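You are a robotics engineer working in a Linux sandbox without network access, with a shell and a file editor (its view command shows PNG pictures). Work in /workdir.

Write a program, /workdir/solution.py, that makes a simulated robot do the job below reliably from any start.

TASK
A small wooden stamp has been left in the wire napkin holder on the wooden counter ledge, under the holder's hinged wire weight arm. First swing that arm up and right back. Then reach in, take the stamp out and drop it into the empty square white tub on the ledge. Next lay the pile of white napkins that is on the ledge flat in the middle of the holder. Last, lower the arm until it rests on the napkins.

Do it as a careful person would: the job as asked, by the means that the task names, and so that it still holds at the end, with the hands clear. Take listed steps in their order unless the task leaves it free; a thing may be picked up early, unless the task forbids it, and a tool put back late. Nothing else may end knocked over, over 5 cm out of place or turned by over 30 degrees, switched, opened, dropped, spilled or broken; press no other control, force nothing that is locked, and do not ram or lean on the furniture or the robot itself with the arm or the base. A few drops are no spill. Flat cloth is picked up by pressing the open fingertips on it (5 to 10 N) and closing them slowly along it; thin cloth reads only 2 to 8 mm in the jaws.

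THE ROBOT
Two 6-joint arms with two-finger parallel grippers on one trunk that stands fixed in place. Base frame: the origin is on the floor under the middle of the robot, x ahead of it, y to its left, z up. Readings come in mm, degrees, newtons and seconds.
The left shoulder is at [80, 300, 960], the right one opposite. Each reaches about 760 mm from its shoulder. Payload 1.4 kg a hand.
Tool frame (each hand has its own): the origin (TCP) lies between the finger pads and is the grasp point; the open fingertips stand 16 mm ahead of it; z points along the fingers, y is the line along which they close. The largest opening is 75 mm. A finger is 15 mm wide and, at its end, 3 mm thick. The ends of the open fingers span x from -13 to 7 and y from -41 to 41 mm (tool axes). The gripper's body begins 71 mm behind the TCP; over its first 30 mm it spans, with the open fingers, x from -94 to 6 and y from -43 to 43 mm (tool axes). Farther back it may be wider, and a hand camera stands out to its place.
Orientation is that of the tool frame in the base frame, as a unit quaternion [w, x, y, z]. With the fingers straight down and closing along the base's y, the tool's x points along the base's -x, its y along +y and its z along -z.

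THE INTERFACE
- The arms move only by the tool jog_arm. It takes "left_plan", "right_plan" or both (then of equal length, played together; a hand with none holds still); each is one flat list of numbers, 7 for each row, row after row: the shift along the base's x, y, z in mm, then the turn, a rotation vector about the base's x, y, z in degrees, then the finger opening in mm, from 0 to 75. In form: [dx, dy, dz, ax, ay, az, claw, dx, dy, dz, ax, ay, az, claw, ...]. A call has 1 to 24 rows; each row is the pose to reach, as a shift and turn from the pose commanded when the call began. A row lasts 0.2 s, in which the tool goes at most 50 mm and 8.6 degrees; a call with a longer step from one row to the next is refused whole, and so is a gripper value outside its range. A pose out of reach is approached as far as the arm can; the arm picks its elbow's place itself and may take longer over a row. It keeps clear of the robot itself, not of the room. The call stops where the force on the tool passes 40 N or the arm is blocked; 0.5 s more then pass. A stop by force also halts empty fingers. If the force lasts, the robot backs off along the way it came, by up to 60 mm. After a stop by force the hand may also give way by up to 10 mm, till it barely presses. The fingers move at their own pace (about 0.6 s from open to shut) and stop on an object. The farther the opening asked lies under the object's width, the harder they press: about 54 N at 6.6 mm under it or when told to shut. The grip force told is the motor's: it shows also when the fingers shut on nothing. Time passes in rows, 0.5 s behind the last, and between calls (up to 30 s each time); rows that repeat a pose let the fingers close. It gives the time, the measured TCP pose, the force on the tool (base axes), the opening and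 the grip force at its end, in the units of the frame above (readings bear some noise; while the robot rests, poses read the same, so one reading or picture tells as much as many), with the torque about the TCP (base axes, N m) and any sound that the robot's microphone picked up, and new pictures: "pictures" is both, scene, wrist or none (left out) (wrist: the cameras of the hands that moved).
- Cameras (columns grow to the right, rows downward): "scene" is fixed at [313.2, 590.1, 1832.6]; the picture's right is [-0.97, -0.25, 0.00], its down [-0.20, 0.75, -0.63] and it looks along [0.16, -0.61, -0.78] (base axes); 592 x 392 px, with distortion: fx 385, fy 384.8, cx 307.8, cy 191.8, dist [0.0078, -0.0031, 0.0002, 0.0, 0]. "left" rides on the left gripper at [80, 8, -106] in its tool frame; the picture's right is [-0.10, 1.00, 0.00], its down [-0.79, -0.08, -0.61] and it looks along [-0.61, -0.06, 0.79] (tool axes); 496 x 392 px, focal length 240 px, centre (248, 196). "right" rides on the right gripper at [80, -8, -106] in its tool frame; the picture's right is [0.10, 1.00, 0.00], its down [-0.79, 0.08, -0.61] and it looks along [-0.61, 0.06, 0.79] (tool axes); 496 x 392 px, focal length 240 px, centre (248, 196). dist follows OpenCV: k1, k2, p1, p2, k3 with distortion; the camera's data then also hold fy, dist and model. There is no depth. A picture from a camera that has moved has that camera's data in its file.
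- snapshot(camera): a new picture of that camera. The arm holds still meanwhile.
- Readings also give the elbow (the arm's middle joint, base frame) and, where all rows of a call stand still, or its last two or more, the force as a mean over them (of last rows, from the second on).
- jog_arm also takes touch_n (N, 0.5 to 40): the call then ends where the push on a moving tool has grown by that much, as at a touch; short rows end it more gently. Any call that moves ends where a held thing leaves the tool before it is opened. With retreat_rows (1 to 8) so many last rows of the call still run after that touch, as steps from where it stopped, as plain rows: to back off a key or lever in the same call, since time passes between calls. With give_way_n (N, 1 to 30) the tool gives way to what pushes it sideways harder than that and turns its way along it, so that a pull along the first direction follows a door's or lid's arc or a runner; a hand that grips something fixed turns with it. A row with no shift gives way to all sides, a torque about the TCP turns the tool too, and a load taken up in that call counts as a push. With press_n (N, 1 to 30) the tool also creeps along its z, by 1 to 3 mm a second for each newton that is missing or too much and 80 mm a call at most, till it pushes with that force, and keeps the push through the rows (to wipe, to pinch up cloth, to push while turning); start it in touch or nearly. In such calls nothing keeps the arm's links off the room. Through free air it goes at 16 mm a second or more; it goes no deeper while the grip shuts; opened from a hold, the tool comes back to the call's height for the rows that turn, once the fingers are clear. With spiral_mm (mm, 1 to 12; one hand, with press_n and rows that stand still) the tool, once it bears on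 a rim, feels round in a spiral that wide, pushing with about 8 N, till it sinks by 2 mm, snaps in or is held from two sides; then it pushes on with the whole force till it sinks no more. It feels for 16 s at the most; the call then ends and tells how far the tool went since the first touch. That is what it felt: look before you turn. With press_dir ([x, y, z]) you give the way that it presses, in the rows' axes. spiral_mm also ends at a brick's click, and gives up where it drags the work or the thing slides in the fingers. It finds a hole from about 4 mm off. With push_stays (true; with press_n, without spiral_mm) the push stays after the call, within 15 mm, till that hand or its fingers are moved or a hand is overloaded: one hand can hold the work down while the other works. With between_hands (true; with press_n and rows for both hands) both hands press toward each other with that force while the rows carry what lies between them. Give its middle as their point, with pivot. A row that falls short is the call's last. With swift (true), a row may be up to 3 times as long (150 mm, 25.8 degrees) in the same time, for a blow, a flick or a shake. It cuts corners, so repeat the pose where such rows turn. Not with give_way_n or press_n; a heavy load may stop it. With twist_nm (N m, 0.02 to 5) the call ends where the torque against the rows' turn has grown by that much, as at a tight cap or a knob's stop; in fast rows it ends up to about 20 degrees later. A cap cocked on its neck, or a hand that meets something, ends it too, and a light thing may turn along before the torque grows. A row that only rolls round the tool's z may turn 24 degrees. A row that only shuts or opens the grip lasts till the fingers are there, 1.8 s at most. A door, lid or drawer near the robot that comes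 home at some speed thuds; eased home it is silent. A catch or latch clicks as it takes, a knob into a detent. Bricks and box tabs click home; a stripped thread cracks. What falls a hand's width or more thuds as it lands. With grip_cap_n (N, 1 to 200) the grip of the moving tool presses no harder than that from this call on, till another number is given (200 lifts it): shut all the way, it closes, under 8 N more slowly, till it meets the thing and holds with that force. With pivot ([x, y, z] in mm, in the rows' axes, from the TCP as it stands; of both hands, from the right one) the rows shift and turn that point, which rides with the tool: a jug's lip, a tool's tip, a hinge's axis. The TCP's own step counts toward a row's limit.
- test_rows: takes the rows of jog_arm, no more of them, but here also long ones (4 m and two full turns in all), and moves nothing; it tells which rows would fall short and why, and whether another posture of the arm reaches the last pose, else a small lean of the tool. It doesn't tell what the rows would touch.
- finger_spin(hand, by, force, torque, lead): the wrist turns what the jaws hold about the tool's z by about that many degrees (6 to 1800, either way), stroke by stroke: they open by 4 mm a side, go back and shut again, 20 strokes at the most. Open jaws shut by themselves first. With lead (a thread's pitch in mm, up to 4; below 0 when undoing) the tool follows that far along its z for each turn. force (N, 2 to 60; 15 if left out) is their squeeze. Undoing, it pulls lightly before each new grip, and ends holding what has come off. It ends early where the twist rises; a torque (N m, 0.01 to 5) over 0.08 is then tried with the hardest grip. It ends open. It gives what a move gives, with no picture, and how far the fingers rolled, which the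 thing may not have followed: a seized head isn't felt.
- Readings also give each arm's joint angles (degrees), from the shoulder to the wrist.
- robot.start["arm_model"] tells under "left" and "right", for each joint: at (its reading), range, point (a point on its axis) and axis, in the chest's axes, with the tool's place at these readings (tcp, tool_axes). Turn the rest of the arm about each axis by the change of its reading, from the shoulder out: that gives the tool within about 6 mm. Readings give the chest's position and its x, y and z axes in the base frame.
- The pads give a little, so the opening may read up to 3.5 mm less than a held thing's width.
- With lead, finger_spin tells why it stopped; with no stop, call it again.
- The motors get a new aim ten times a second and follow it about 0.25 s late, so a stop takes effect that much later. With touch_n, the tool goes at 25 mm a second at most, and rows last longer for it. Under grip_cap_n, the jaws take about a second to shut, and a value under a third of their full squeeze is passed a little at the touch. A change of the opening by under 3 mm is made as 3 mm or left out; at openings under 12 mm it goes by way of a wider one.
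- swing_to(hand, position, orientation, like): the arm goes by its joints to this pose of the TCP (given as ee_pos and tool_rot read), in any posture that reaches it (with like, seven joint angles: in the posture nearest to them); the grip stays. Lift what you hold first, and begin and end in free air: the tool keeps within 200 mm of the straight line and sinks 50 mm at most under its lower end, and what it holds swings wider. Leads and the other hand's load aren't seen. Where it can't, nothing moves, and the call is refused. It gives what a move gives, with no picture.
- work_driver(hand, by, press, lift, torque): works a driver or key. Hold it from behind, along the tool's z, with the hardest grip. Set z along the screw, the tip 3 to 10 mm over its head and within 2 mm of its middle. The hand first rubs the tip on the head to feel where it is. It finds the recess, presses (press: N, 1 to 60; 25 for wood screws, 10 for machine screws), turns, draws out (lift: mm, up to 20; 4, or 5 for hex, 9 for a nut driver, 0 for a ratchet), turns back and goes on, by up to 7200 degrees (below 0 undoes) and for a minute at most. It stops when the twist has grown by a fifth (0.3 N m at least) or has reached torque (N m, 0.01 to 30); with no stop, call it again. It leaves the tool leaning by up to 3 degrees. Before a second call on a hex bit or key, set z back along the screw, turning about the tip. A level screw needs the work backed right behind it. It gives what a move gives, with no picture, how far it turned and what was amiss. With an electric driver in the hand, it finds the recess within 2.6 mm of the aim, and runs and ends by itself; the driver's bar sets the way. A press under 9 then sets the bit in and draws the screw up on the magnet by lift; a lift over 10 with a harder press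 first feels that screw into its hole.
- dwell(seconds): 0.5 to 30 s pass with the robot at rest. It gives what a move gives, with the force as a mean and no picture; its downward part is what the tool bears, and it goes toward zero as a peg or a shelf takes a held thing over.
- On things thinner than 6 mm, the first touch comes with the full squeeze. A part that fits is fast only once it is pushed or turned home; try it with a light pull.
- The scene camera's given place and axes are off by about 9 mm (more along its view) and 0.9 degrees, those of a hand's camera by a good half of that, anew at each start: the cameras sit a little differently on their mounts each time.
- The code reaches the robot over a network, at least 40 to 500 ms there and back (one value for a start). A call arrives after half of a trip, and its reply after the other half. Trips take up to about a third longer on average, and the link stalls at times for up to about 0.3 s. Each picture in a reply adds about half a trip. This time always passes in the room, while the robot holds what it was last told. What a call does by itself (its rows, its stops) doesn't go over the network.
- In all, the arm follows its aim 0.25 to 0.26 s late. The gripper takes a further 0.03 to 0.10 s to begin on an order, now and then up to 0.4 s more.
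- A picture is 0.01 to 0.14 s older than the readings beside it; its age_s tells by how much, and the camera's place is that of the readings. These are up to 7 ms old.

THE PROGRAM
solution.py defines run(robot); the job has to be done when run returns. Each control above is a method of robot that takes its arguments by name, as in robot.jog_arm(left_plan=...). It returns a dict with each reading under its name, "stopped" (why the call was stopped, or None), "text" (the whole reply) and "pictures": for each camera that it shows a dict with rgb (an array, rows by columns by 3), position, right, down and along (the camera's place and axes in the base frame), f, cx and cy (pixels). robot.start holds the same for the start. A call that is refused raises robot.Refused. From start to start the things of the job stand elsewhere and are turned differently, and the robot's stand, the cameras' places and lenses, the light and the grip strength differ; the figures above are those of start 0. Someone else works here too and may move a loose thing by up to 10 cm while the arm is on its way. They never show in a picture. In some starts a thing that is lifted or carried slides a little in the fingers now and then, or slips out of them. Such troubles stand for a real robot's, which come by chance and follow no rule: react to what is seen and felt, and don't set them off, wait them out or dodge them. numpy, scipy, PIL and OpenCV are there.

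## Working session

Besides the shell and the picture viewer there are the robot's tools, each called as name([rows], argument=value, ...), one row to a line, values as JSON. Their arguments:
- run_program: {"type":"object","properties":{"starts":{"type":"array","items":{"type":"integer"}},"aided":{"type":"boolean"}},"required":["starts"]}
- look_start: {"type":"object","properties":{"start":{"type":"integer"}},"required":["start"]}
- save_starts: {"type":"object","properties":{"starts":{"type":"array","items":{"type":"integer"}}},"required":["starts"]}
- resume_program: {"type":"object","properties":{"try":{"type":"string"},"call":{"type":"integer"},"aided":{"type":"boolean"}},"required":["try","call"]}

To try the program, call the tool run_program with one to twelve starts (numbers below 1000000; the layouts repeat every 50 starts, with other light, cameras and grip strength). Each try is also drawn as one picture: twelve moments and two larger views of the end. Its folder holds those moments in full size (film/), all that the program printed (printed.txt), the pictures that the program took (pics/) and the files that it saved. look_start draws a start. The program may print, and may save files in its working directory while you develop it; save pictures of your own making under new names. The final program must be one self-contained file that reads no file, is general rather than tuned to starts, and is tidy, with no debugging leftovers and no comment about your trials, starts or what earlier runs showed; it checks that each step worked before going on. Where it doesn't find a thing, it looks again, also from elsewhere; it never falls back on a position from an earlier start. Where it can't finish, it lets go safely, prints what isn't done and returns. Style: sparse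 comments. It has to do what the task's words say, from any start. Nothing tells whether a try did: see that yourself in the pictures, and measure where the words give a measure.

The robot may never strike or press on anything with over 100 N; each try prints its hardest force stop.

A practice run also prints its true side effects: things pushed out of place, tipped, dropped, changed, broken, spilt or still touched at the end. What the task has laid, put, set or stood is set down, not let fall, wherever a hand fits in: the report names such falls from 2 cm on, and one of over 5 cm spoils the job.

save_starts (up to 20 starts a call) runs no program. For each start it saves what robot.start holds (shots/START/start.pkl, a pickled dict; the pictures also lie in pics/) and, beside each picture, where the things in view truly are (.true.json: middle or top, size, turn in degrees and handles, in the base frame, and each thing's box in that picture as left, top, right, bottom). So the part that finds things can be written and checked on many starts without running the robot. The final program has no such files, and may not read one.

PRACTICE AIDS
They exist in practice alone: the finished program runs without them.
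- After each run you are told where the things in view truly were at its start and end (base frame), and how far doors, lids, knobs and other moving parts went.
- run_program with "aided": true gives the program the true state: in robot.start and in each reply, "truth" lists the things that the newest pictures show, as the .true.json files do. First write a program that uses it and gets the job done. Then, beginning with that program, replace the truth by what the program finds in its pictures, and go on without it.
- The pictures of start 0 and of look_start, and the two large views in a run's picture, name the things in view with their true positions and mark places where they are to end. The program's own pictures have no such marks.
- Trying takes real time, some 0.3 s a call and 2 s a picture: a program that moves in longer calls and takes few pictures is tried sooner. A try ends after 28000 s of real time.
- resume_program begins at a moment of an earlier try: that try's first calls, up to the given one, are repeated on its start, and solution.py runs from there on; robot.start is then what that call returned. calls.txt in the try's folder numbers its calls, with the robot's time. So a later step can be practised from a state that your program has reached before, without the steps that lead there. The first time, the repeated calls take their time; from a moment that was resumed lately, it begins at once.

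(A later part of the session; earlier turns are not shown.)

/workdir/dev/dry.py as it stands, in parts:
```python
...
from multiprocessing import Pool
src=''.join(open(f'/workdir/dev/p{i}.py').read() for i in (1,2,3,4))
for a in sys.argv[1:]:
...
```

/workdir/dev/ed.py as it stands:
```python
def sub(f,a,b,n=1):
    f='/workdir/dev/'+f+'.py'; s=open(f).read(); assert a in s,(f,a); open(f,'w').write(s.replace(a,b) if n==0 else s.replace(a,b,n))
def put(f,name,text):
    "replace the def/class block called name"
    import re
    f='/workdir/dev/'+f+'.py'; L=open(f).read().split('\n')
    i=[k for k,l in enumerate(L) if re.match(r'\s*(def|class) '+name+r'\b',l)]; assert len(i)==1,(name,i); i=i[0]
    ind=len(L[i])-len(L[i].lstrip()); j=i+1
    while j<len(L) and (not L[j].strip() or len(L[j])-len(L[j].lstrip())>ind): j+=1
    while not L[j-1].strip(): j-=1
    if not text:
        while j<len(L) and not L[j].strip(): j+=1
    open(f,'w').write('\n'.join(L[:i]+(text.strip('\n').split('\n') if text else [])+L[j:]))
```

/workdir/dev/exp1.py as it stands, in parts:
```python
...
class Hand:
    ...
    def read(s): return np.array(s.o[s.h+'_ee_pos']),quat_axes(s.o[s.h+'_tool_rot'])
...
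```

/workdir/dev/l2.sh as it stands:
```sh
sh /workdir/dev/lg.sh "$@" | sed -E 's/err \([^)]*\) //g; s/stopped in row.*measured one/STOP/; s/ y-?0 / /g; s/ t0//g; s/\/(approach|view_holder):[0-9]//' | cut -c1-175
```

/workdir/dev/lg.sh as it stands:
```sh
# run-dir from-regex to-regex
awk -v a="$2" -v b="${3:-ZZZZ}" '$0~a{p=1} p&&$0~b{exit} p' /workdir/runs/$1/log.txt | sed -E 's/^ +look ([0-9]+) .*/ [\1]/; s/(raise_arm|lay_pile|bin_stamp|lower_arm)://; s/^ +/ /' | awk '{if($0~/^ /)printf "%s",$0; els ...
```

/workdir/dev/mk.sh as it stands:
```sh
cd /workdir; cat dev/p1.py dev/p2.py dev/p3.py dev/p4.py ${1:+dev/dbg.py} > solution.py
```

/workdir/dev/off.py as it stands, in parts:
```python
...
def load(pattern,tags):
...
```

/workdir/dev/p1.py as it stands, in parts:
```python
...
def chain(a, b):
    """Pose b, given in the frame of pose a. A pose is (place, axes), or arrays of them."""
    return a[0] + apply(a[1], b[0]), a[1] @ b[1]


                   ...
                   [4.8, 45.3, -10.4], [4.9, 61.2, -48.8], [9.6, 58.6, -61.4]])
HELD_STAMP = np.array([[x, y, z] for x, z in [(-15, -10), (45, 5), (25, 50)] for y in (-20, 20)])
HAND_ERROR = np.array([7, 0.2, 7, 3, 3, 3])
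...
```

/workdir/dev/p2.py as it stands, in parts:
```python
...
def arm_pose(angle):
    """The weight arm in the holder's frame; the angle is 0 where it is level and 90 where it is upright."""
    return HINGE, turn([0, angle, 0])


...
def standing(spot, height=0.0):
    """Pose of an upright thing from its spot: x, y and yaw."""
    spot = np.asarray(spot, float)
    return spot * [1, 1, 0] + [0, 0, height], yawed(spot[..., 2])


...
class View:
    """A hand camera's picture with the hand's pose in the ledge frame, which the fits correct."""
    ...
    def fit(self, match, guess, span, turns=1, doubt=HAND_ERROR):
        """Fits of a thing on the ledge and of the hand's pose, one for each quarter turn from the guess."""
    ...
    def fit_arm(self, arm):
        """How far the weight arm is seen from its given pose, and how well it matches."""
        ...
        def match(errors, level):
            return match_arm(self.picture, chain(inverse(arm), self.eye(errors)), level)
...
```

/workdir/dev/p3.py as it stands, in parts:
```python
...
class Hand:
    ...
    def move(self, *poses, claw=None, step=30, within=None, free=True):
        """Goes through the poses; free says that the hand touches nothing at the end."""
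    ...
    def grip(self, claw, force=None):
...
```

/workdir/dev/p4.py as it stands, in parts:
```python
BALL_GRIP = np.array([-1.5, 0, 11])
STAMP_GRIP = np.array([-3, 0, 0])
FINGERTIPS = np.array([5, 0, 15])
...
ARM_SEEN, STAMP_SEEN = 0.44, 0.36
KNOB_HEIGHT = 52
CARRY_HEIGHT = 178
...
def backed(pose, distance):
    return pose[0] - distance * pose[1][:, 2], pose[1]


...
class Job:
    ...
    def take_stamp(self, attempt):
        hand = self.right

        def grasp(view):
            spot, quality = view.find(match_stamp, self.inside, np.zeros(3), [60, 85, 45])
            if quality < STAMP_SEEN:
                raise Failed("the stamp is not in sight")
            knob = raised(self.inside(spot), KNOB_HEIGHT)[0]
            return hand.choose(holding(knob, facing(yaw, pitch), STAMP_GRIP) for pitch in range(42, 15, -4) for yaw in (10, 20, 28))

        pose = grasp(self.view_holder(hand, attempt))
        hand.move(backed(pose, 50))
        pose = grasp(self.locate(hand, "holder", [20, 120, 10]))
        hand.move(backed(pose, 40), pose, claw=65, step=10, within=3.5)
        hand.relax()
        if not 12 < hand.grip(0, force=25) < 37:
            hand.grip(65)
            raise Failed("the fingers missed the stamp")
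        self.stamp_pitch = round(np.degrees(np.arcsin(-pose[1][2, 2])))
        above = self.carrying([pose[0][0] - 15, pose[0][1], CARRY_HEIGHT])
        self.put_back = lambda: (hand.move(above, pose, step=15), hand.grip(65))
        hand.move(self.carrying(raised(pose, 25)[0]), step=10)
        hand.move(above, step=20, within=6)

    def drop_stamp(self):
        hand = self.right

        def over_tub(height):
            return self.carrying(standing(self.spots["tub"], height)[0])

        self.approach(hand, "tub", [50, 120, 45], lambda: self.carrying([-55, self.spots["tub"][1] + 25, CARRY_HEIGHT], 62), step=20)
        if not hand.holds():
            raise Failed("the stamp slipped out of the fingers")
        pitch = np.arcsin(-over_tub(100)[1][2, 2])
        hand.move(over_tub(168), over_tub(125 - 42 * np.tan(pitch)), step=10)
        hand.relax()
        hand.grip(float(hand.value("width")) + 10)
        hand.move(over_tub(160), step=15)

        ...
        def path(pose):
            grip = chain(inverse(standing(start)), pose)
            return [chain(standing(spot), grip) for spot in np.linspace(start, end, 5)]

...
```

View /workdir/pics/a.png

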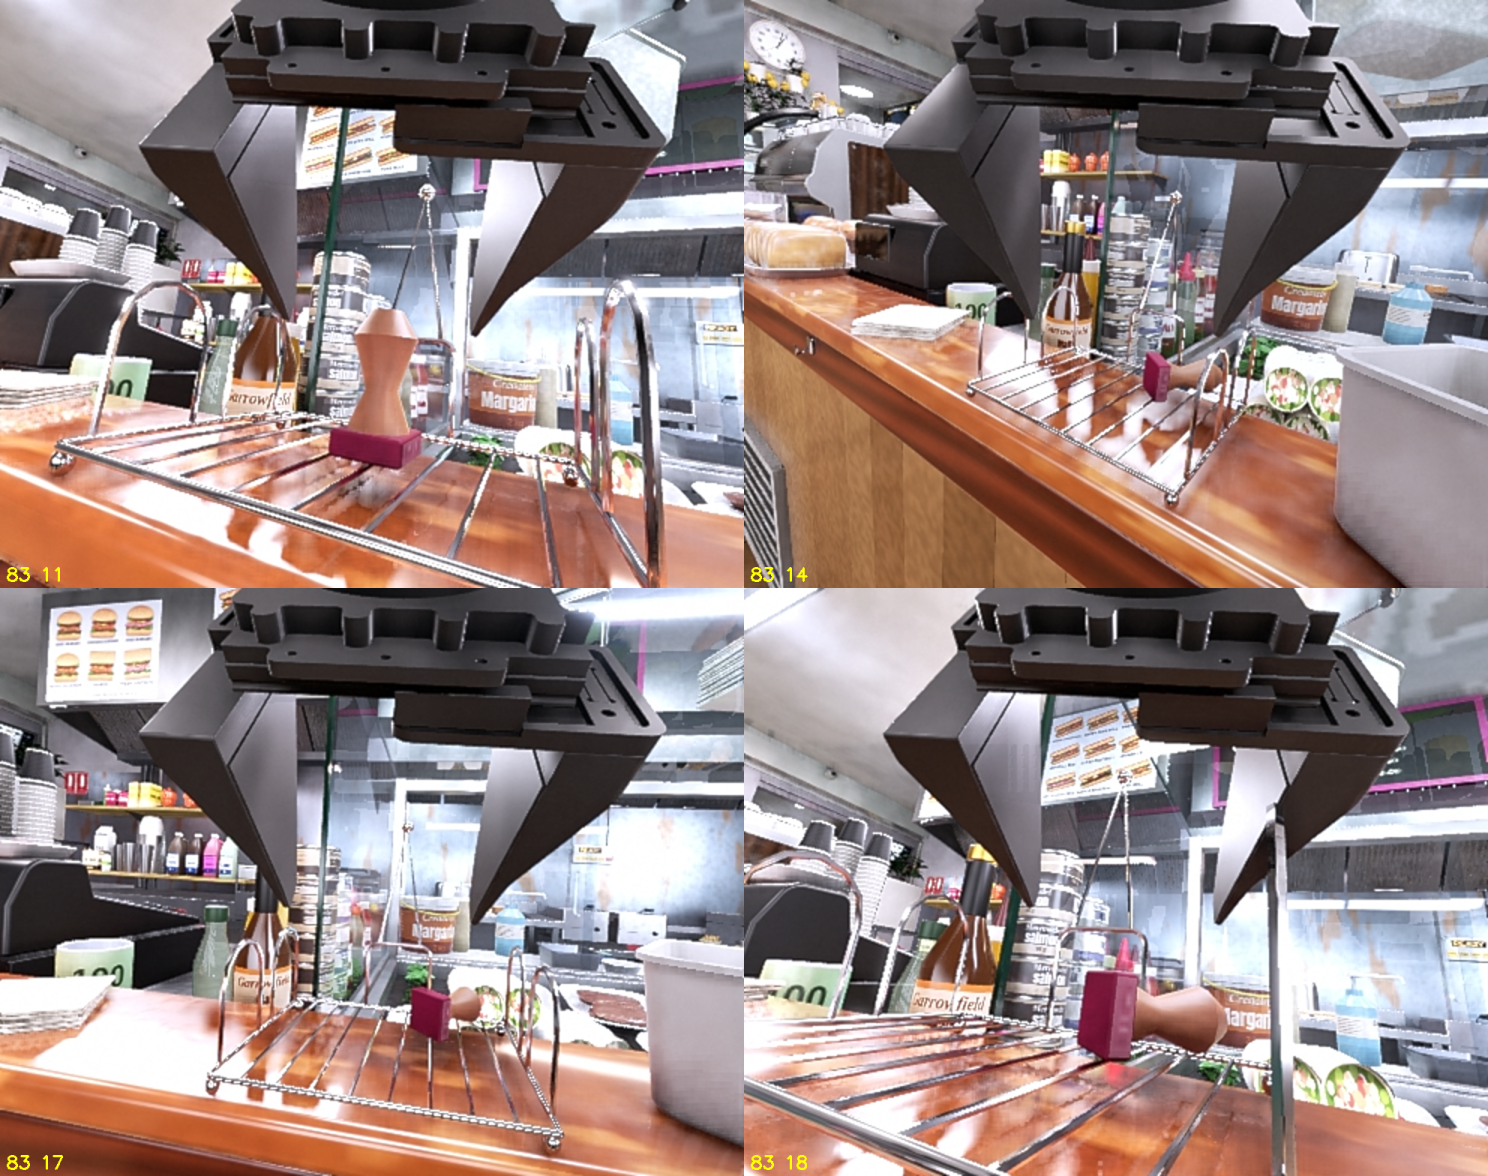

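```bash
cd /workdir && cat > /tmp/e.py <<'EOF'
import sys; sys.path.insert(0,'/workdir/dev')
from ed import *
sub('p4','STAMP_GRIP = np.array([-3, 0, 0])','STAMP_GRIP = np.array([-15, 0, -13])')
sub('p4','KNOB_HEIGHT = 52','KNOB_HEIGHT = 55')
sub('p4','hand.grip(0, force=25) < 37','hand.grip(0, force=8) < 37')
sub('p4','over_tub(125 - 42 * np.tan(pitch))','over_tub(140 - 40 * np.tan(pitch))')
sub('p4','hand.move(over_tub(160), step=15)','hand.move(over_tub(172), step=15)')
sub('p4','over_tub(168)','over_tub(172)')
sub('p4','hand.move(backed(pose, 50))\n        pose = grasp','hand.move(backed(pose, 62))\n        pose = grasp')
sub('p4','hand.move(backed(pose, 40), pose, claw=65','hand.move(backed(pose, 52), pose, claw=65')
sub('p1','HELD_STAMP = np.array([[x, y, z] for x, z in [(-15, -10), (45, 5), (25, 50)] for y in (-20, 20)])','HELD_STAMP = np.array([[x, y, z] for x, z in [(-27, -23), (42, -10), (18, 40)] for y in (-20, 20)])') if 'HELD_STAMP =' in open('/workdir/dev/p1.py').read() else sub('p2','[(-15, -10), (45, 5), (25, 50)]','[(-27, -23), (42, -10), (18, 40)]')
EOF
python /tmp/e.py && OMP_NUM_THREADS=1 python dev/dry.py | cut -c1-200 | awk 'NR<=50' | grep -v "{'All done.'} {}$" ; sh dev/mk.sh d
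```

```text
8 [588.  69. 956.] ('l', 0, 10, 35) (28, 0) 38 {'All done.'} {'stamp_in_tub:6/approach:4': [26.0, 2.0]}
20 [581.   3. 946.] ('l', 5, 5, 35) (28, 0) 42 {'All done.'} {'stamp_in_tub:6/approach:4': [13.0, 1.0]}
27 [574.  30. 953.] ('l', 0, 10, 35) (28, 0) 42 {'All done.'} {'stamp_in_tub:6/approach:4': [9.0, 1.0]}
41 [580. -45. 955.] ('r', 0, 10, 35) (28, 0) 42 {'All done.'} {'stamp_in_tub:6/approach:4': [17.0, 1.0]}
43 [586.   2. 959.] ('l', 5, 5, 35) (28, 0) 42 {'All done.'} {'stamp_in_tub:6/approach:4': [12.0, 1.0]}
```

run_program(starts=[78,83,88,93,98,128,133,89], aided=true)

```text
start 78: the program ran to its end; ended at 324 s after 142 calls; force stops 0; side effects: none; picture: runs/022_start78/film.png
truly, at the start (base frame, mm): napkin weight arm middle [616.0, -36.0, 1041.0], turned to 32.1 degrees (shut 0.0, open 130.0); loyalty stamp middle [606.0, -45.0, 1006.0], turned -5.0 degrees; plastic tub middle [593.0, -303.0, 1008.0], turned 145.0 degrees; napkin pile middle [600.0, 218.0, 966.0], turned 52.0 degrees; wire napkin holder middle [609.0, -36.0, 1003.0], turned -5.0 degrees; tip tin middle [781.0, 356.0, 925.0], turned -55.0 degrees; vinegar bottle middle [756.0, 119.0, 991.0], turned -60.0 degrees; oil bottle middle [798.0, 203.0, 955.0], turned -5.0 degrees
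truly, at the end (base frame, mm): napkin weight arm middle [626.0, -35.0, 1010.0], turned to 5.8 degrees (shut 0.0, open 130.0); loyalty stamp middle [593.0, -306.0, 996.0], turned -14.0 degrees; plastic tub middle [592.0, -302.0, 1008.0], turned 145.0 degrees; napkin pile middle [623.0, -41.0, 980.0], turned 81.0 degrees; wire napkin holder middle [617.0, -34.0, 1003.0], turned -4.0 degrees
truly, parts that move: napkin weight arm turns from 0 (shut) to 130 (open) degrees: 32.1 at the start, 5.8 to 122.2 on the way, 5.8 at the end
All done.

start 83: the program ran to its end; ended at 288 s after 140 calls; force stops 0; side effects: none; picture: runs/022_start83/film.png
truly, at the start (base frame, mm): napkin weight arm middle [610.0, 91.0, 1038.0], turned to 32.1 degrees (shut 0.0, open 130.0); loyalty stamp middle [602.0, 81.0, 1003.0], turned 4.0 degrees; plastic tub middle [614.0, -147.0, 1005.0], turned 57.0 degrees; napkin pile middle [577.0, 415.0, 963.0], turned 36.0 degrees; wire napkin holder middle [604.0, 91.0, 1000.0], turned 4.0 degrees; vinegar bottle middle [726.0, 266.0, 988.0], turned -51.0 degrees; oil bottle middle [755.0, 355.0, 952.0], turned 4.0 degrees; tip tin middle [715.0, 504.0, 922.0], turned -46.0 degrees; salmon tin middle [807.0, 240.0, 957.0], turned -18.0 degrees; salmon tin middle [807.0, 240.0, 996.0], turned -28.0 degrees; salmon tin middle [807.0, 240.0, 1035.0], turned -53.0 degrees; sauce bottle middle [837.0, 337.0, 977.0], turned -46.0 degrees
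truly, at the end (base frame, mm): napkin weight arm middle [623.0, 91.0, 1007.0], turned to 5.8 degrees (shut 0.0, open 130.0); loyalty stamp middle [596.0, -158.0, 993.0], turned -9.0 degrees; plastic tub middle [607.0, -160.0, 1005.0], turned 60.0 degrees; napkin pile middle [612.0, 88.0, 977.0], turned 2.0 degrees; wire napkin holder middle [613.0, 90.0, 1000.0], turned 4.0 degrees; vinegar bottle middle [726.0, 266.0, 988.0], turned -51.0 degrees
truly, parts that move: napkin weight arm turns from 0 (shut) to 130 (open) degrees: 32.1 at the start, 5.8 to 121.2 on the way, 5.8 at the end
All done.

start 88: the program ran to its end; ended at 283 s after 138 calls; force stops 0; side effects: none; picture: runs/022_start88/film.png
truly, at the start (base frame, mm): napkin weight arm middle [599.0, 31.0, 1046.0], turned to 32.1 degrees (shut 0.0, open 130.0); loyalty stamp middle [591.0, 20.0, 1010.0], turned 5.0 degrees; plastic tub middle [622.0, -339.0, 1012.0], turned 60.0 degrees; napkin pile middle [539.0, 405.0, 970.0], turned -132.0 degrees; wire napkin holder middle [593.0, 31.0, 1007.0], turned 5.0 degrees; tip tin middle [694.0, 446.0, 929.0], turned -45.0 degrees; vinegar bottle middle [710.0, 208.0, 995.0], turned -50.0 degrees; oil bottle middle [737.0, 298.0, 959.0], turned 5.0 degrees
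truly, at the end (base frame, mm): napkin weight arm middle [610.0, 28.0, 1014.0], turned to 5.8 degrees (shut 0.0, open 130.0); loyalty stamp middle [613.0, -344.0, 1000.0], turned 20.0 degrees; plastic tub middle [614.0, -350.0, 1012.0], turned 62.0 degrees; napkin pile middle [593.0, 30.0, 984.0], turned -175.0 degrees; wire napkin holder middle [600.0, 28.0, 1007.0], turned 5.0 degrees; vinegar bottle middle [710.0, 208.0, 995.0], turned -50.0 degrees; tip tin middle [694.0, 446.0, 929.0], turned -45.0 degrees; oil bottle middle [737.0, 298.0, 959.0], turned 5.0 degrees
truly, parts that move: napkin weight arm turns from 0 (shut) to 130 (open) degrees: 32.1 at the start, 5.6 to 119.6 on the way, 5.8 at the end
All done.

start 93: the program ran to its end; ended at 277 s after 136 calls; force stops 0; side effects: none; picture: runs/022_start93/film.png
truly, at the start (base frame, mm): napkin weight arm middle [592.0, 2.0, 1043.0], turned to 32.1 degrees (shut 0.0, open 130.0); loyalty stamp middle [584.0, -9.0, 1007.0], turned 7.0 degrees; plastic tub middle [642.0, -261.0, 1009.0], turned 98.0 degrees; napkin pile middle [538.0, 263.0, 967.0], turned -89.0 degrees; wire napkin holder middle [586.0, 2.0, 1005.0], turned 7.0 degrees; tip tin middle [675.0, 420.0, 927.0], turned -43.0 degrees; vinegar bottle middle [698.0, 183.0, 992.0], turned -48.0 degrees; oil bottle middle [723.0, 273.0, 957.0], turned 7.0 degrees
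truly, at the end (base frame, mm): napkin weight arm middle [602.0, 0.0, 1012.0], turned to 5.8 degrees (shut 0.0, open 130.0); loyalty stamp middle [637.0, -266.0, 997.0], turned -5.0 degrees; plastic tub middle [641.0, -260.0, 1009.0], turned 98.0 degrees; napkin pile middle [597.0, -6.0, 981.0], turned -87.0 degrees; wire napkin holder middle [592.0, -1.0, 1005.0], turned 6.0 degrees; tip tin middle [675.0, 420.0, 927.0], turned -43.0 degrees; vinegar bottle middle [698.0, 183.0, 992.0], turned -48.0 degrees; oil bottle middle [723.0, 273.0, 957.0], turned 7.0 degrees
truly, parts that move: napkin weight arm turns from 0 (shut) to 130 (open) degrees: 32.1 at the start, 5.3 to 121.2 on the way, 5.8 at the end
All done.

start 98: the program ran to its end; ended at 299 s after 143 calls; force stops 0; side effects: none; picture: runs/022_start98/film.png
truly, at the start (base frame, mm): napkin weight arm middle [534.0, 14.0, 1037.0], turned to 32.1 degrees (shut 0.0, open 130.0); loyalty stamp middle [525.0, 4.0, 1002.0], turned 2.0 degrees; plastic tub middle [522.0, -330.0, 1004.0], turned -64.0 degrees; napkin pile middle [507.0, 203.0, 962.0], turned -146.0 degrees; wire napkin holder middle [528.0, 14.0, 999.0], turned 2.0 degrees; tip tin middle [651.0, 423.0, 921.0], turned -48.0 degrees; vinegar bottle middle [654.0, 185.0, 987.0], turned -53.0 degrees; oil bottle middle [686.0, 273.0, 951.0], turned 2.0 degrees
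truly, at the end (base frame, mm): napkin weight arm middle [539.0, 13.0, 1006.0], turned to 5.8 degrees (shut 0.0, open 130.0); loyalty stamp middle [517.0, -331.0, 992.0], turned 2.0 degrees; plastic tub middle [521.0, -330.0, 1004.0], turned -63.0 degrees; napkin pile middle [532.0, 7.0, 976.0], turned -179.0 degrees; wire napkin holder middle [530.0, 13.0, 999.0], turned 2.0 degrees; vinegar bottle middle [654.0, 185.0, 987.0], turned -53.0 degrees; oil bottle middle [686.0, 273.0, 951.0], turned 2.0 degrees; tip tin middle [651.0, 423.0, 921.0], turned -48.0 degrees; salmon tin middle [735.0, 156.0, 1112.0], turned -5.0 degrees; salmon tin middle [736.0, 156.0, 1073.0], turned -87.0 degrees; salmon tin middle [735.0, 156.0, 1034.0], turned -55.0 degrees
truly, parts that move: napkin weight arm turns from 0 (shut) to 130 (open) degrees: 32.1 at the start, 5.5 to 121.3 on the way, 5.8 at the end
All done.

start 128: the program ran to its end; ended at 196 s after 90 calls; force stops 0; side effects: none; picture: runs/022_start128/film.png
truly, at the start (base frame, mm): napkin weight arm middle [616.0, -36.0, 1041.0], turned to 32.1 degrees (shut 0.0, open 130.0); loyalty stamp middle [606.0, -45.0, 1006.0], turned -5.0 degrees; plastic tub middle [593.0, -303.0, 1008.0], turned 145.0 degrees; napkin pile middle [600.0, 218.0, 966.0], turned 52.0 degrees; wire napkin holder middle [609.0, -36.0, 1003.0], turned -5.0 degrees; tip tin middle [781.0, 356.0, 925.0], turned -55.0 degrees; vinegar bottle middle [756.0, 119.0, 991.0], turned -60.0 degrees; oil bottle middle [798.0, 203.0, 955.0], turned -5.0 degrees
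truly, at the end (base frame, mm): napkin weight arm middle [616.0, -36.0, 1041.0], turned to 32.1 degrees (shut 0.0, open 130.0); loyalty stamp middle [606.0, -45.0, 1006.0], turned -5.0 degrees; plastic tub middle [593.0, -303.0, 1008.0], turned 145.0 degrees; napkin pile middle [600.0, 218.0, 966.0], turned 52.0 degrees; wire napkin holder middle [609.0, -35.0, 1003.0], turned -5.0 degrees
truly, parts that move: napkin weight arm turns from 0 (shut) to 130 (open) degrees: 32.1 at the start, 32.1 to 32.1 on the way, 32.1 at the end
the right hand was stopped (stopped in row 5 (right hand): the held thing left the tool; the commanded pose is now the measured one)
the weight arm's stop wasn't felt
the weight arm's stop wasn't felt
the weight arm's stop wasn't felt
Not done: raise arm, bin stamp, lay pile, lower arm

start 133: the program ran to its end; ended at 292 s after 150 calls; force stops 0; side effects: none; picture: runs/022_start133/film.png
truly, at the start (base frame, mm): napkin weight arm middle [610.0, 91.0, 1038.0], turned to 32.1 degrees (shut 0.0, open 130.0); loyalty stamp middle [602.0, 81.0, 1003.0], turned 4.0 degrees; plastic tub middle [614.0, -147.0, 1005.0], turned 57.0 degrees; napkin pile middle [577.0, 415.0, 963.0], turned 36.0 degrees; wire napkin holder middle [604.0, 91.0, 1000.0], turned 4.0 degrees; vinegar bottle middle [726.0, 266.0, 988.0], turned -51.0 degrees; oil bottle middle [755.0, 355.0, 952.0], turned 4.0 degrees; tip tin middle [715.0, 504.0, 922.0], turned -46.0 degrees; salmon tin middle [807.0, 240.0, 918.0], turned -21.0 degrees; salmon tin middle [808.0, 240.0, 879.0], turned -62.0 degrees; salmon tin middle [807.0, 240.0, 957.0], turned -18.0 degrees; salmon tin middle [807.0, 240.0, 996.0], turned -28.0 degrees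; salmon tin middle [807.0, 240.0, 1035.0], turned -53.0 degrees; sauce bottle middle [837.0, 337.0, 977.0], turned -46.0 degrees
truly, at the end (base frame, mm): napkin weight arm middle [619.0, 91.0, 1007.0], turned to 5.8 degrees (shut 0.0, open 130.0); plastic tub middle [603.0, -158.0, 1005.0], turned 59.0 degrees; napkin pile middle [607.0, 88.0, 977.0], turned 1.0 degrees; wire napkin holder middle [609.0, 90.0, 1000.0], turned 4.0 degrees; vinegar bottle middle [726.0, 266.0, 988.0], turned -51.0 degrees
truly, parts that move: napkin weight arm turns from 0 (shut) to 130 (open) degrees: 32.1 at the start, 5.8 to 120.4 on the way, 5.8 at the end
All done.

start 89: the program ran to its end; ended at 268 s after 133 calls; force stops 0; side effects: none; picture: runs/022_start89/film.png
truly, at the start (base frame, mm): napkin weight arm middle [571.0, -129.0, 1042.0], turned to 32.1 degrees (shut 0.0, open 130.0); loyalty stamp middle [562.0, -139.0, 1007.0], turned -5.0 degrees; plastic tub middle [515.0, -307.0, 1009.0], turned -7.0 degrees; napkin pile middle [580.0, 210.0, 967.0], turned 96.0 degrees; wire napkin holder middle [565.0, -129.0, 1004.0], turned -5.0 degrees; tip tin middle [737.0, 263.0, 926.0], turned -55.0 degrees; oil bottle middle [754.0, 110.0, 956.0], turned -5.0 degrees; vinegar bottle middle [712.0, 26.0, 992.0], turned -60.0 degrees
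truly, at the end (base frame, mm): napkin weight arm middle [582.0, -129.0, 1011.0], turned to 5.8 degrees (shut 0.0, open 130.0); loyalty stamp middle [519.0, -314.0, 997.0], turned -19.0 degrees; plastic tub middle [515.0, -307.0, 1009.0], turned -7.0 degrees; napkin pile middle [577.0, -137.0, 981.0], turned 82.0 degrees; wire napkin holder middle [572.0, -128.0, 1004.0], turned -5.0 degrees
truly, parts that move: napkin weight arm turns from 0 (shut) to 130 (open) degrees: 32.1 at the start, 5.8 to 121.8 on the way, 5.8 at the end
All done.
```

```bash
cd /workdir && python dev/sm.py 022; sh dev/l2.sh 022_start128 'raise_arm' 'zzzz' | grep -v "advance\|raise_arm:17" | head -30; for s in 78 83 133 88; do echo == $s;  sh dev/l2.sh 022_start$s 'take_stamp:14' 'lay_pile' ; done
```

```text
78 a97.4 H(-0 1 y1) | S-T(1 -4 -12) T(-1 1) | P-H(8 -5 z22 y-4) | a-18.9 H(8 3 y1) P-H(7 -6)
83 a96.5 H(1 -1) | S-T(-11 3 -12) T(-8 -13) | P-H(-1 -1 z22 y-2) | a-18.9 H(9 -2) P-H(-1 -2)
88 a94.8 H(5 -3) | S-T(-0 6 -12) T(-9 -10) | P-H(-8 3 z22) | a-18.9 H(7 -4) P-H(-7 3)
89 a97.1 H(-0 1) | S-T(4 -6 -12) T(0 0) | P-H(6 -8 z22 y-3) | a-18.9 H(7 2) P-H(6 -8)
93 a96.5 H(1 -2) | S-T(-5 -5 -12) T(-1 1) | P-H(4 -6 z22 y-4) | a-18.9 H(6 -4 y-1) P-H(4 -5)
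98 a96.6 H(1 -0) | S-T(-4 0 -12) T(-1 0) | P-H(2 -6 z22) | a-18.9 H(2 -1) P-H(2 -6)
128 !!right hand the held thing left the tool; t!! | !!weight arm's stop wasn't felt!! | !!weight arm's stop wasn't felt!! | !!weight arm's stop wasn't felt!! | a7.4 H(-0 1)
133 a95.7 H(3 -1 y-1) | S-T(-34 -2 -14 t58) T(-12 -10) | P-H(-3 -2 z22 y-3) | a-18.9 H(5 -1) P-H(-2 -2)

L 2/park_all:5 (-302 330 174) p50 lag (-0.7 0.7 -0.1) w75.0
R 2 (-114 -37 134) p48 lag (0.0 0.6 0.6) w75.0 [4] fit holder (1.0 11.8 -0.8) q 0.98 find stamp (-1.3 -8.7 0.5) q 0.91
R 9 (-83 8.4 117) p33 lag (-0.0 0.8 -0.4) w60.1 [5] fit holder (1.4 12.4 -0.1) q 1.09
R 9 (-66 9.3 105) p33 lag (0.7 0.9 1.3) w44.9 [6] fit holder (0.9 9.9 0.4) q 1.09
R 10 (-49 8.6 97) p32 lag (0.1 0.1 -2.2) w30.0
R 10 (-48 9.3 93) p32 lag (-1.0 -0.6 2.5) w30.0
R 10 (-50 7.6 93) p33 lag (1.2 1.1 2.4) w30.0
R 10 (-48 10.0 102) p32 lag (-1.6 -1.3 -6.4) w30.0
R 11 (-48 10.1 101) p32 lag (0.4 -0.1 0.5) w30.0 TRUE holder (-0.1 1.0 45)
R 11 (-48 9.7 102) p32 lag (0.2 0.3 -0.1) w11.5
FAILED the right hand was stopped (STOP)
R 12 (-43 8.8 120) p28 lag (0.0 0.0 0.0) w0.0 STOP
R 11 (-43 8.7 120) p28 lag (-0.0 0.1 -0.1) w0.0
R 11 (-43 9.2 120) p28 lag (-0.5 -0.4 -0.2) w35.1
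R 11 (-68 7.8 135) p28 lag (-1.0 -1.0 -1.0) w35.1
R withdraw:7 (-102 5.2 154) p28 lag (-0.9 -0.7 -1.0) w35.1
R withdraw:8 (-102 6.0 176) p27 lag (-0.1 -0.8 1.6) w35.1
R withdraw:10/park_all:5 (-270 -269 184) p48 lag (0.0 -0.6 -1.3) w75.0
R 2 (-120 -80 140) p48 lag (1.9 -1.2 -0.4) w75.0 [7] fit holder (0.1 14.6 -0.4) q 0.95
R 3 (24 10.3 199) p5 lag (-0.9 -0.5 0.4) w54.0 [8] fit_arm (0.0 -6.8 1.0) q 0.48
R 15 (24 10.9 202) p4 lag (-1.5 -1.0 -3.2) w4.4
R 16 (42 4.9 197) p5 lag (-0.4 -0.3 -0.7) w4.4
R 17 (53 3.8 196) p5 lag (-0.5 0.5 -0.2) w4.4
R 17 (56 4.9 195) p5 lag (-0.4 -0.3 0.4) w4.4
R 17 (60 4.4 195) p5 lag (-1.0 0.4 -0.3) w4.4
R 17 (62 4.9 195) p5 lag (-0.1 0.2 -0.0) w4.4
R 17 (65 5.9 195) p5 lag (-0.1 -0.6 -0.3) w4.4
R 17 (69 5.3 193) p5 lag (-0.7 0.3 0.9) w4.4
R 17 (71 6.3 195) p5 lag (0.2 -0.5 -0.7) w4.4
== 78

R 5/take_stamp:14 (-2.5 4.5 51) p42 lag (0.1 -0.5 -0.5) w65.0 TRUE stamp (-2.6 -5.2 49) y1 t6
R 5/take_stamp:15 (-2.6 4.6 51) p42 lag (0.2 -0.6 -0.2) w29.3 TRUE stamp (-4.5 -6.4 49) y6 t6
R 5/take_stamp:21 (-4.3 3.4 52) p42 lag (0.2 -0.5 2.5) w29.3 TRUE stamp (-15.2 -9.4 145) y5 t16
R 5/take_stamp:22 (-18.2 2.3 157) p31 lag (3.0 1.7 1.1) w29.9 TRUE stamp (-56 -241 145) y-4 t6
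R 6/drop_stamp:6 (-59 -228 156) p51 lag (1.3 -0.2 2.0) w29.9 [12] fit tub (4.6 -256 -29) q 0.77 TRUE stamp (6.3 -268 70) y-4 t5
R 6/drop_stamp:10 (3.4 -257 81) p43 lag (0.8 1.7 3.3) w29.9 TRUE stamp (4.3 -269 69) y-4 t4
R 6/drop_stamp:11 (1.9 -257 80) p43 lag (1.5 -0.4 1.1) w29.9 TRUE stamp (7.5 -270 38) y-9 tub (6.1 -266 50) y150
R 6/drop_stamp:12 (2.1 -257 80) p43 lag (1.3 -0.0 1.3) w40.0
R 6/drop_stamp:13 (3.8 -255 153) p42 lag (0.5 -0.6 -0.9) w40.0
R 7/stamp_in_tub:6 (-19.8 -231 175) p50 lag (-0.6 0.4 -0.0) w74.8 [13] fit tub (6.4 -255 -29) q 0.78 share 0.07

== 83

R 5/take_stamp:14 (5.6 -23 50) p26 lag (0.6 -0.9 -0.9) w65.1 TRUE stamp (-1.6 -9.9 48) y-1 t2
R 5/take_stamp:15 (5.7 -22 50) p26 lag (0.5 -1.0 -1.1) w28.5 TRUE stamp (3.4 -10.2 49) y10 t3
R 5/take_stamp:21 (10.5 -22 51) p27 lag (1.0 0.4 4.8) w28.5 TRUE stamp (-6.4 -5.6 160) y-6 t12
R 5/take_stamp:22 (-0.1 -19.4 165) p13 lag (0.9 -2.2 -4.7) w28.5 TRUE stamp (-61 -214 156) y-16 t17
R 6/drop_stamp:6 (-55 -231 152) p42 lag (0.1 -0.1 6.2) w28.5 [12] fit tub (-7.7 -258 53) q 0.65 TRUE stamp (-15.5 -242 100) y-15 t3
R 6/drop_stamp:10 (-3.9 -258 98) p27 lag (1.3 1.0 3.4) w28.5 TRUE stamp (-16.5 -241 98) y-15 t3
R 6/drop_stamp:11 (-4.3 -257 96) p27 lag (0.4 -1.0 2.3) w28.5 TRUE stamp (-24 -248 38) y-13 tub (-13.1 -251 50) y56
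R 6/drop_stamp:12 (-4.4 -258 96) p27 lag (0.4 -0.8 2.2) w38.2
R 6/drop_stamp:13 (-2.6 -258 154) p26 lag (-0.1 0.2 -0.9) w38.2
R 7/stamp_in_tub:6 (-33 -233 176) p45 lag (0.4 0.0 -0.5) w74.9 [13] fit tub (-12.3 -266 57) q 0.82 share 0.05

== 133

R 5/take_stamp:14 (7.3 -20 52) p26 lag (0.0 -1.1 -1.7) w64.9 TRUE stamp (0.4 -10.0 48) y-1 t2
R 5/take_stamp:15 (7.3 -21 46) p26 lag (0.1 -0.6 4.3) w28.6 TRUE stamp (5.3 -11.4 55) y9 t2
R 5/take_stamp:21 (12.6 -20 52) p27 lag (-0.5 1.3 3.4) w28.6 TRUE stamp (-4.4 -6.7 157) y-6 t11
R 5/take_stamp:22 (2.0 -16.8 157) p14 lag (-0.6 -2.2 3.0) w28.6 TRUE stamp (-61 -213 159) y-16 t16
R 6/drop_stamp:6 (-53 -227 153) p41 lag (-1.6 -1.6 5.5) w28.6 [12] fit tub (-7.7 -254 53) q 0.79 TRUE stamp (-12.5 -242 104) y-15 t3
R 6/drop_stamp:10 (-3.1 -255 98) p27 lag (0.5 0.7 3.0) w28.6 TRUE stamp (-13.5 -242 103) y-15 t3
R 6/drop_stamp:11 (-3.7 -255 97) p27 lag (0.6 0.4 1.6) w28.6 TRUE stamp (-51 -250 36) y12 t58 tub (-16.9 -248 50) y55
R 6/drop_stamp:12 (-3.7 -255 97) p27 lag (0.6 0.6 1.6) w38.4
R 6/drop_stamp:13 (-2.1 -253 157) p26 lag (-0.5 -1.4 -3.8) w38.4
R 7/stamp_in_tub:6 (-33 -230 176) p45 lag (-0.1 0.2 -1.0) w74.5 [13] fit tub (-15.0 -262 55) q 0.63 share 0.04

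== 88

R 5/take_stamp:14 (8.0 4.0 49) p38 lag (-0.4 -0.3 0.4) w65.1 TRUE stamp (0.0 -11.0 50) t4
R 5/take_stamp:15 (6.7 3.2 46) p38 lag (0.9 0.5 3.2) w28.5 TRUE stamp (1.0 -11.1 54) y-5 t4
R 5/take_stamp:21 (7.9 4.6 51) p38 lag (0.3 -1.0 3.8) w28.5 TRUE stamp (-10.1 -12.2 169) y-5 t13
R 5/take_stamp:22 (-3.7 4.1 169) p25 lag (0.9 -0.1 -10.1) w28.5 TRUE stamp (-10.0 -11.2 154) y-5 t11
R 5/take_stamp:22 (-2.4 3.3 153) p27 lag (-0.3 0.7 6.2) w28.5 TRUE stamp (-10.0 -11.2 156) y-5 t12
R 5/take_stamp:22 (-3.7 4.0 155) p26 lag (1.0 -0.0 4.1) w28.5 TRUE stamp (-62 -342 160) y-5 t11
R 6/drop_stamp:6 (-58 -331 155) p48 lag (1.2 -0.6 2.8) w28.5 [10] fit tub (-2.2 -363 54) q 0.76 TRUE stamp (-8.7 -373 91) y-4 t4
R 6/drop_stamp:10 (-2.1 -363 85) p39 lag (0.8 0.2 3.5) w28.5 TRUE stamp (-8.7 -373 90) y-4 t4
R 6/drop_stamp:11 (-2.9 -363 85) p39 lag (0.8 0.1 0.8) w28.5 TRUE stamp (-13.0 -375 38) y15 tub (-12.5 -381 50) y57
R 6/drop_stamp:12 (-2.8 -362 84) p39 lag (0.7 -0.8 1.5) w38.6
R 6/drop_stamp:13 (-0.3 -364 151) p38 lag (-0.9 0.6 0.8) w38.6
R 7/stamp_in_tub:6 (-28 -338 176) p45 lag (1.1 -0.2 -0.6) w74.5 [11] fit tub (-10.9 -370 57) q 0.68 share 0.05
```

```bash
cd /workdir && cat > dev/slides.py <<'EOF'
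import sys,glob,re,numpy as np
np.set_printoptions(suppress=True,precision=0)
for f in sorted(sum([glob.glob(f'/workdir/runs/{a}_*/log.txt') for a in sys.argv[1:]],[])):
    T={}; S=[]; P=[]; seen=0
    for l in open(f):
        if 'TRUE' in l:
            for k,p,y,t in re.findall(r'(\w+) \(([^)]*)\) y(\S+) t(\S+)',l): T[k]=np.array(p.split(),float)
        m=re.match(r'([LR]) (\S+) \(([^)]*)\) p(\S+) lag \([^)]*\) w(\S+)',l)
        if not m: continue
        p=np.radians(float(m[4])); w=float(m[5]); h=np.array(m[3].split(),float)
        def rel(k): d=T[k]-h; return round(-d[0]*np.sin(p)-d[2]*np.cos(p)),round(d[0]*np.cos(p)-d[2]*np.sin(p))
        if 'take_stamp' in m[2] and 20<w<36: S.append(rel('stamp'))
        if 'lay_pile' in m[2] and 10<w<20: P.append(rel('pile'))
    g=lambda A:' '.join('%d,%d'%a for a in A)
    print(f.split('/')[3].replace('_start',':'),g(S),'|',g(P))
EOF
python dev/slides.py 019 020 021 022
```

```text
019:13 17,5 17,6 17,5 17,4 17,3 | 5,49 10,47 6,44 4,45 4,45
019:16 15,13 16,12 18,12 19,13 18,15 | 1,50 1,50 1,51 0,56 2,51 2,51 2,50
019:17 11,11 11,13 9,12 | 0,49 0,49 0,50 -3,55 1,58 2,58 2,59
019:18 14,6 19,8 18,9 | 0,47 1,48 2,48 -2,53 3,49 3,50 2,49
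019:19 5,10 6,11 6,12 6,12 | 2,51 3,51 7,54 -3,61 -2,45 -1,45 -2,45
019:20 10,10 10,10 10,11 | 0,51 1,50 2,50 4,49 -1,53 0,52 0,53
019:22 10,12 10,13 12,12 | 0,51 1,51 4,52 3,50 0,44 2,46 2,46 -42,154
019:23 10,12 8,13 10,11 | -1,51 -1,51 1,55 -3,60 7,39 6,40 5,40
019:24 6,14 8,15 10,18 | 
019:28 16,12 16,12 17,11 | -1,51 0,52 2,52 -1,58 3,45 3,45 3,45
020:13 9,8 9,8 8,9 9,9 | 5,48 5,48 6,42 9,47 2,46 2,46 0,46
020:18 7,2 7,3 8,3 | -1,51 -1,52 1,52 -2,59 1,49 1,49 1,50
020:22 10,12 9,13 9,12 | 0,53 1,52 3,53 2,52 2,48 3,48 1,48
020:24 15,6 17,4 17,7 16,6 17,6 | 
020:25 7,9 7,8 9,10 9,10 8,10 | 2,51 1,52 3,53 -3,52 1,46 0,46 1,46
020:26 14,9 15,9 14,7 | 0,52 0,51 2,53 -2,56 0,47 1,47 1,48
020:28 10,9 10,9 10,9 11,9 | 1,52 1,51 3,52 0,58 4,48 4,49 3,48
020:33 9,2 9,2 8,3 9,3 | 2,51 0,51 1,49 3,50 1,50 1,50 1,50
021:74 16,7 16,6 16,8 17,7 | 0,50 0,49 1,49 2,51 5,49 5,50 4,49
021:77 6,9 7,9 6,7 6,7 | 0,49 1,48 2,47 4,51 2,49 1,48 1,49
021:78 6,12 10,16 10,16 | 
021:79 10,14 10,14 12,13 | 0,51 0,51 -1,50 5,55 6,48 7,49 7,49
021:80 12,12 14,12 14,16 | 2,47 2,47 2,46 5,49 1,50 0,51 1,50
021:81 11,13 9,13 11,13 | 2,50 2,50 3,50 3,53 3,43 3,44 3,45
021:82 14,14 14,14 16,16 | 5,49 7,49 8,46 10,51 4,48 4,49 3,48
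021:83 13,6 13,6 | 
021:84 18,12 19,14 18,10 | 1,50 1,51 3,51 1,51 3,45 2,45 2,45
021:85 10,13 11,12 12,13 | 1,50 0,50 3,50 4,46 1,47 2,47 1,47
021:86 12,12 11,13 13,13 | 0,47 0,47 0,47 3,45 3,46 3,46 1,46
021:87 9,14 9,15 9,10 | 1,51 1,51 2,52 -1,64 4,51 4,51 4,51
022:128  | 
022:133 1,-7 1,-8 2,-6 | 0,50 1,50 1,50 3,47 2,50 1,50 2,50
022:78 1,1 2,2 9,9 | 1,50 1,51 2,49 0,66 2,57 2,57 2,57
022:83 5,-6 5,-5 6,-5 | 1,49 2,50 3,49 3,49 1,50 1,50 0,51
022:88 1,-8 2,-7 3,-6 3,-7 2,-6 | 2,52 3,51 7,56 -3,56 1,43 1,43 0,44
022:89 0,2 -1,3 3,8 | 1,49 3,49 2,48 6,56 0,58 1,58 1,56
022:93 1,1 -1,1 2,1 | -1,55 0,55 3,55 3,58 0,54 1,54 0,54
022:98 4,2 1,3 10,10 | 2,50 1,49 0,48 9,51 5,51 5,52 4,51
```

```bash
cd /workdir && for s in 89 98 93; do echo == $s;  sh dev/l2.sh 022_start$s 'take_stamp:14' 'drop_stamp:12' ; done; cat > /tmp/v.py <<'EOF'
exec(open('/workdir/dev/off.py').read())
from multiprocessing import Pool
D=load('02[12]_start*',lambda t,i:t.startswith('raise_arm:2/') or 'take_stamp:10' in t)
def one(k):
    e=D[k]; v=View(e['P'],e['belief'],e['mt']); f,=v.fit(match_holder,e['spots']['holder'],[20,120,10]); v.pose=f.pose
    out=[]
    for a in (7.4,-24.7):
        sh,q=v.fit_arm(chain(standing(f.spot),arm_pose(a))); out+=['%.2f/%.0f'%(q,np.linalg.norm(sh))]
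    return '%d a%.0f %s'%(e['s'],e['truth']['napkin weight arm']['now']-24.7,' '.join(out))
with Pool(2) as p: print(' | '.join(p.map(one,range(len(D)))))
EOF
OMP_NUM_THREADS=1 python /tmp/v.py
```

```text
== 89

R 5/take_stamp:14 (-4.2 -0.5 50) p42 lag (0.6 -0.5 0.0) w65.1 TRUE stamp (-2.5 -6.2 49) t5
R 5/take_stamp:15 (-4.1 -0.5 50) p42 lag (0.5 -0.5 0.0) w29.4 TRUE stamp (-2.2 -9.2 50) y-5 t4
R 5/take_stamp:21 (-5.2 -1.9 51) p43 lag (2.1 0.6 3.3) w29.4 TRUE stamp (-15.3 -8.4 148) y-5 t7
R 5/take_stamp:22 (-19.0 -1.4 156) p42 lag (1.0 0.1 1.8) w29.8 TRUE stamp (-54 -154 148) y-4 t11
R 6/drop_stamp:6 (-59 -145 158) p56 lag (-0.9 -1.0 0.4) w29.8 [12] fit tub (-36 -175 -1.8) q 0.60 TRUE stamp (-36 -186 76) y-4 t7
R 6/drop_stamp:10 (-39 -176 81) p43 lag (2.4 1.3 3.2) w29.8
R 6/drop_stamp:11 (-39 -176 81) p43 lag (0.2 -0.3 0.3) w29.8 TRUE stamp (-30 -188 38) y-14

== 98

R 5/take_stamp:14 (-1.2 -3.7 51) p42 lag (0.4 -0.2 -0.4) w65.1 TRUE stamp (-2.3 -9.9 48) t1
R 5/take_stamp:15 (-1.4 -3.4 52) p42 lag (0.6 -0.5 -1.8) w29.0 TRUE stamp (-1.4 -13.0 49) y-4 t1
R 5/take_stamp:21 (-2.7 -4.5 52) p43 lag (1.3 -0.4 2.0) w29.0 TRUE stamp (-14.3 -9.5 141) y4 t10
R 5/take_stamp:22 (-15.5 -4.9 155) p40 lag (0.1 0.2 3.2) w29.7 TRUE stamp (-64 -318 146) y-6 t10
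R 6/drop_stamp:6 (-62 -310 158) p59 lag (0.5 -0.3 0.9) w29.7 [10] fit tub (-21 -335 114) q 0.77 TRUE stamp (-26 -344 73) y-5 t6
R 6/drop_stamp:10 (-22 -335 82) p42 lag (0.7 -0.5 2.4) w29.7 TRUE stamp (-26 -344 72) y-5 t6
R 6/drop_stamp:11 (-23 -334 80) p42 lag (0.4 -0.6 1.3) w29.7 TRUE stamp (-23 -344 38) tub (-18.9 -344 50) y-65

== 93

R 5/take_stamp:14 (-1.1 -29 49) p42 lag (0.1 0.1 -0.5) w64.9 TRUE stamp (-1.3 -10.9 49) t2
R 5/take_stamp:15 (-1.4 -29 50) p42 lag (0.4 -0.3 -0.8) w28.9 TRUE stamp (-0.5 -13.0 52) y-5 t2
R 5/take_stamp:21 (-1.5 -29 52) p43 lag (0.5 0.5 2.5) w28.9 TRUE stamp (-14.3 -10.4 160) y5 t9
R 5/take_stamp:22 (-14.4 -29 162) p33 lag (1.3 1.6 -3.9) w28.9 TRUE stamp (-63 -241 164) y-20 t8
R 6/drop_stamp:6 (-59 -263 161) p50 lag (0.9 -0.6 -2.8) w28.9 [10] fit tub (26 -289 91) q 0.85 TRUE stamp (19.6 -270 79) y-6 t5
R 6/drop_stamp:10 (25 -289 79) p43 lag (0.9 0.3 5.4) w28.6 TRUE stamp (18.6 -270 79) y-6 t5
R 6/drop_stamp:11 (24 -289 78) p43 lag (0.9 -0.6 0.6) w28.6 TRUE stamp (19.4 -272 38) y-12 tub (24 -267 50) y91

74 a7 0.76/2 0.32/4 | 74 a96 0.44/7 0.47/16 | 77 a7 0.73/5 0.46/5 | 77 a96 0.45/15 0.45/15 | 78 a7 0.56/5 0.41/5 | 78 a97 0.34/14 0.41/15 | 78 a97 0.24/17 0.31/17 | 78 a97 0.39/27 0.39/16 | 78 a97 0.28/9 0.32/9 | 79 a7 0.50/1 0.39/16 | 79 a97 0.40/7 0.36/6 | 80 a7 0.68/1 0.33/4 | 80 a96 0.30/9 0.36/19 | 81 a7 0.60/3 0.31/5 | 81 a96 0.41/9 0.44/17 | 82 a7 0.78/5 0.39/4 | 82 a96 0.40/11 0.41/16 | 83 a7 0.65/1 0.24/2 | 83 a96 0.50/12 0.37/13 | 83 a96 0.44/18 0.29/2 | 83 a96 0.63/19 0.45/18 | 83 a96 0.51/13 0.40/6 | 84 a7 0.70/4 0.48/5 | 84 a96 0.37/9 0.47/17 | 85 a7 0.65/2 0.37/18 | 85 a96 0.37/12 0.43/18 | 86 a7 0.59/6 0.30/6 | 86 a96 0.43/6 0.28/16 | 87 a7 0.77/4 0.51/4 | 87 a95 0.32/13 0.43/3 | 128 a7 0.60/5 0.41/15 | 128 a7 0.64/6 0.31/5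 | 128 a7 0.42/1 0.47/9 | 128 a7 0.57/2 0.36/9 | 133 a7 0.70/3 0.46/4 | 133 a96 0.51/13 0.41/3 | 78 a7 0.61/3 0.40/5 | 78 a97 0.35/3 0.50/15 | 83 a7 0.63/5 0.29/2 | 83 a96 0.54/11 0.39/6 | 88 a7 0.78/3 0.29/11 | 88 a95 0.38/14 0.43/15 | 89 a7 0.60/3 0.39/5 | 89 a97 0.31/5 0.38/4 | 93 a7 0.74/1 0.35/4 | 93 a96 0.45/18 0.43/16 | 98 a7 0.67/5 0.31/3 | 98 a97 0.41/14 0.42/16
```

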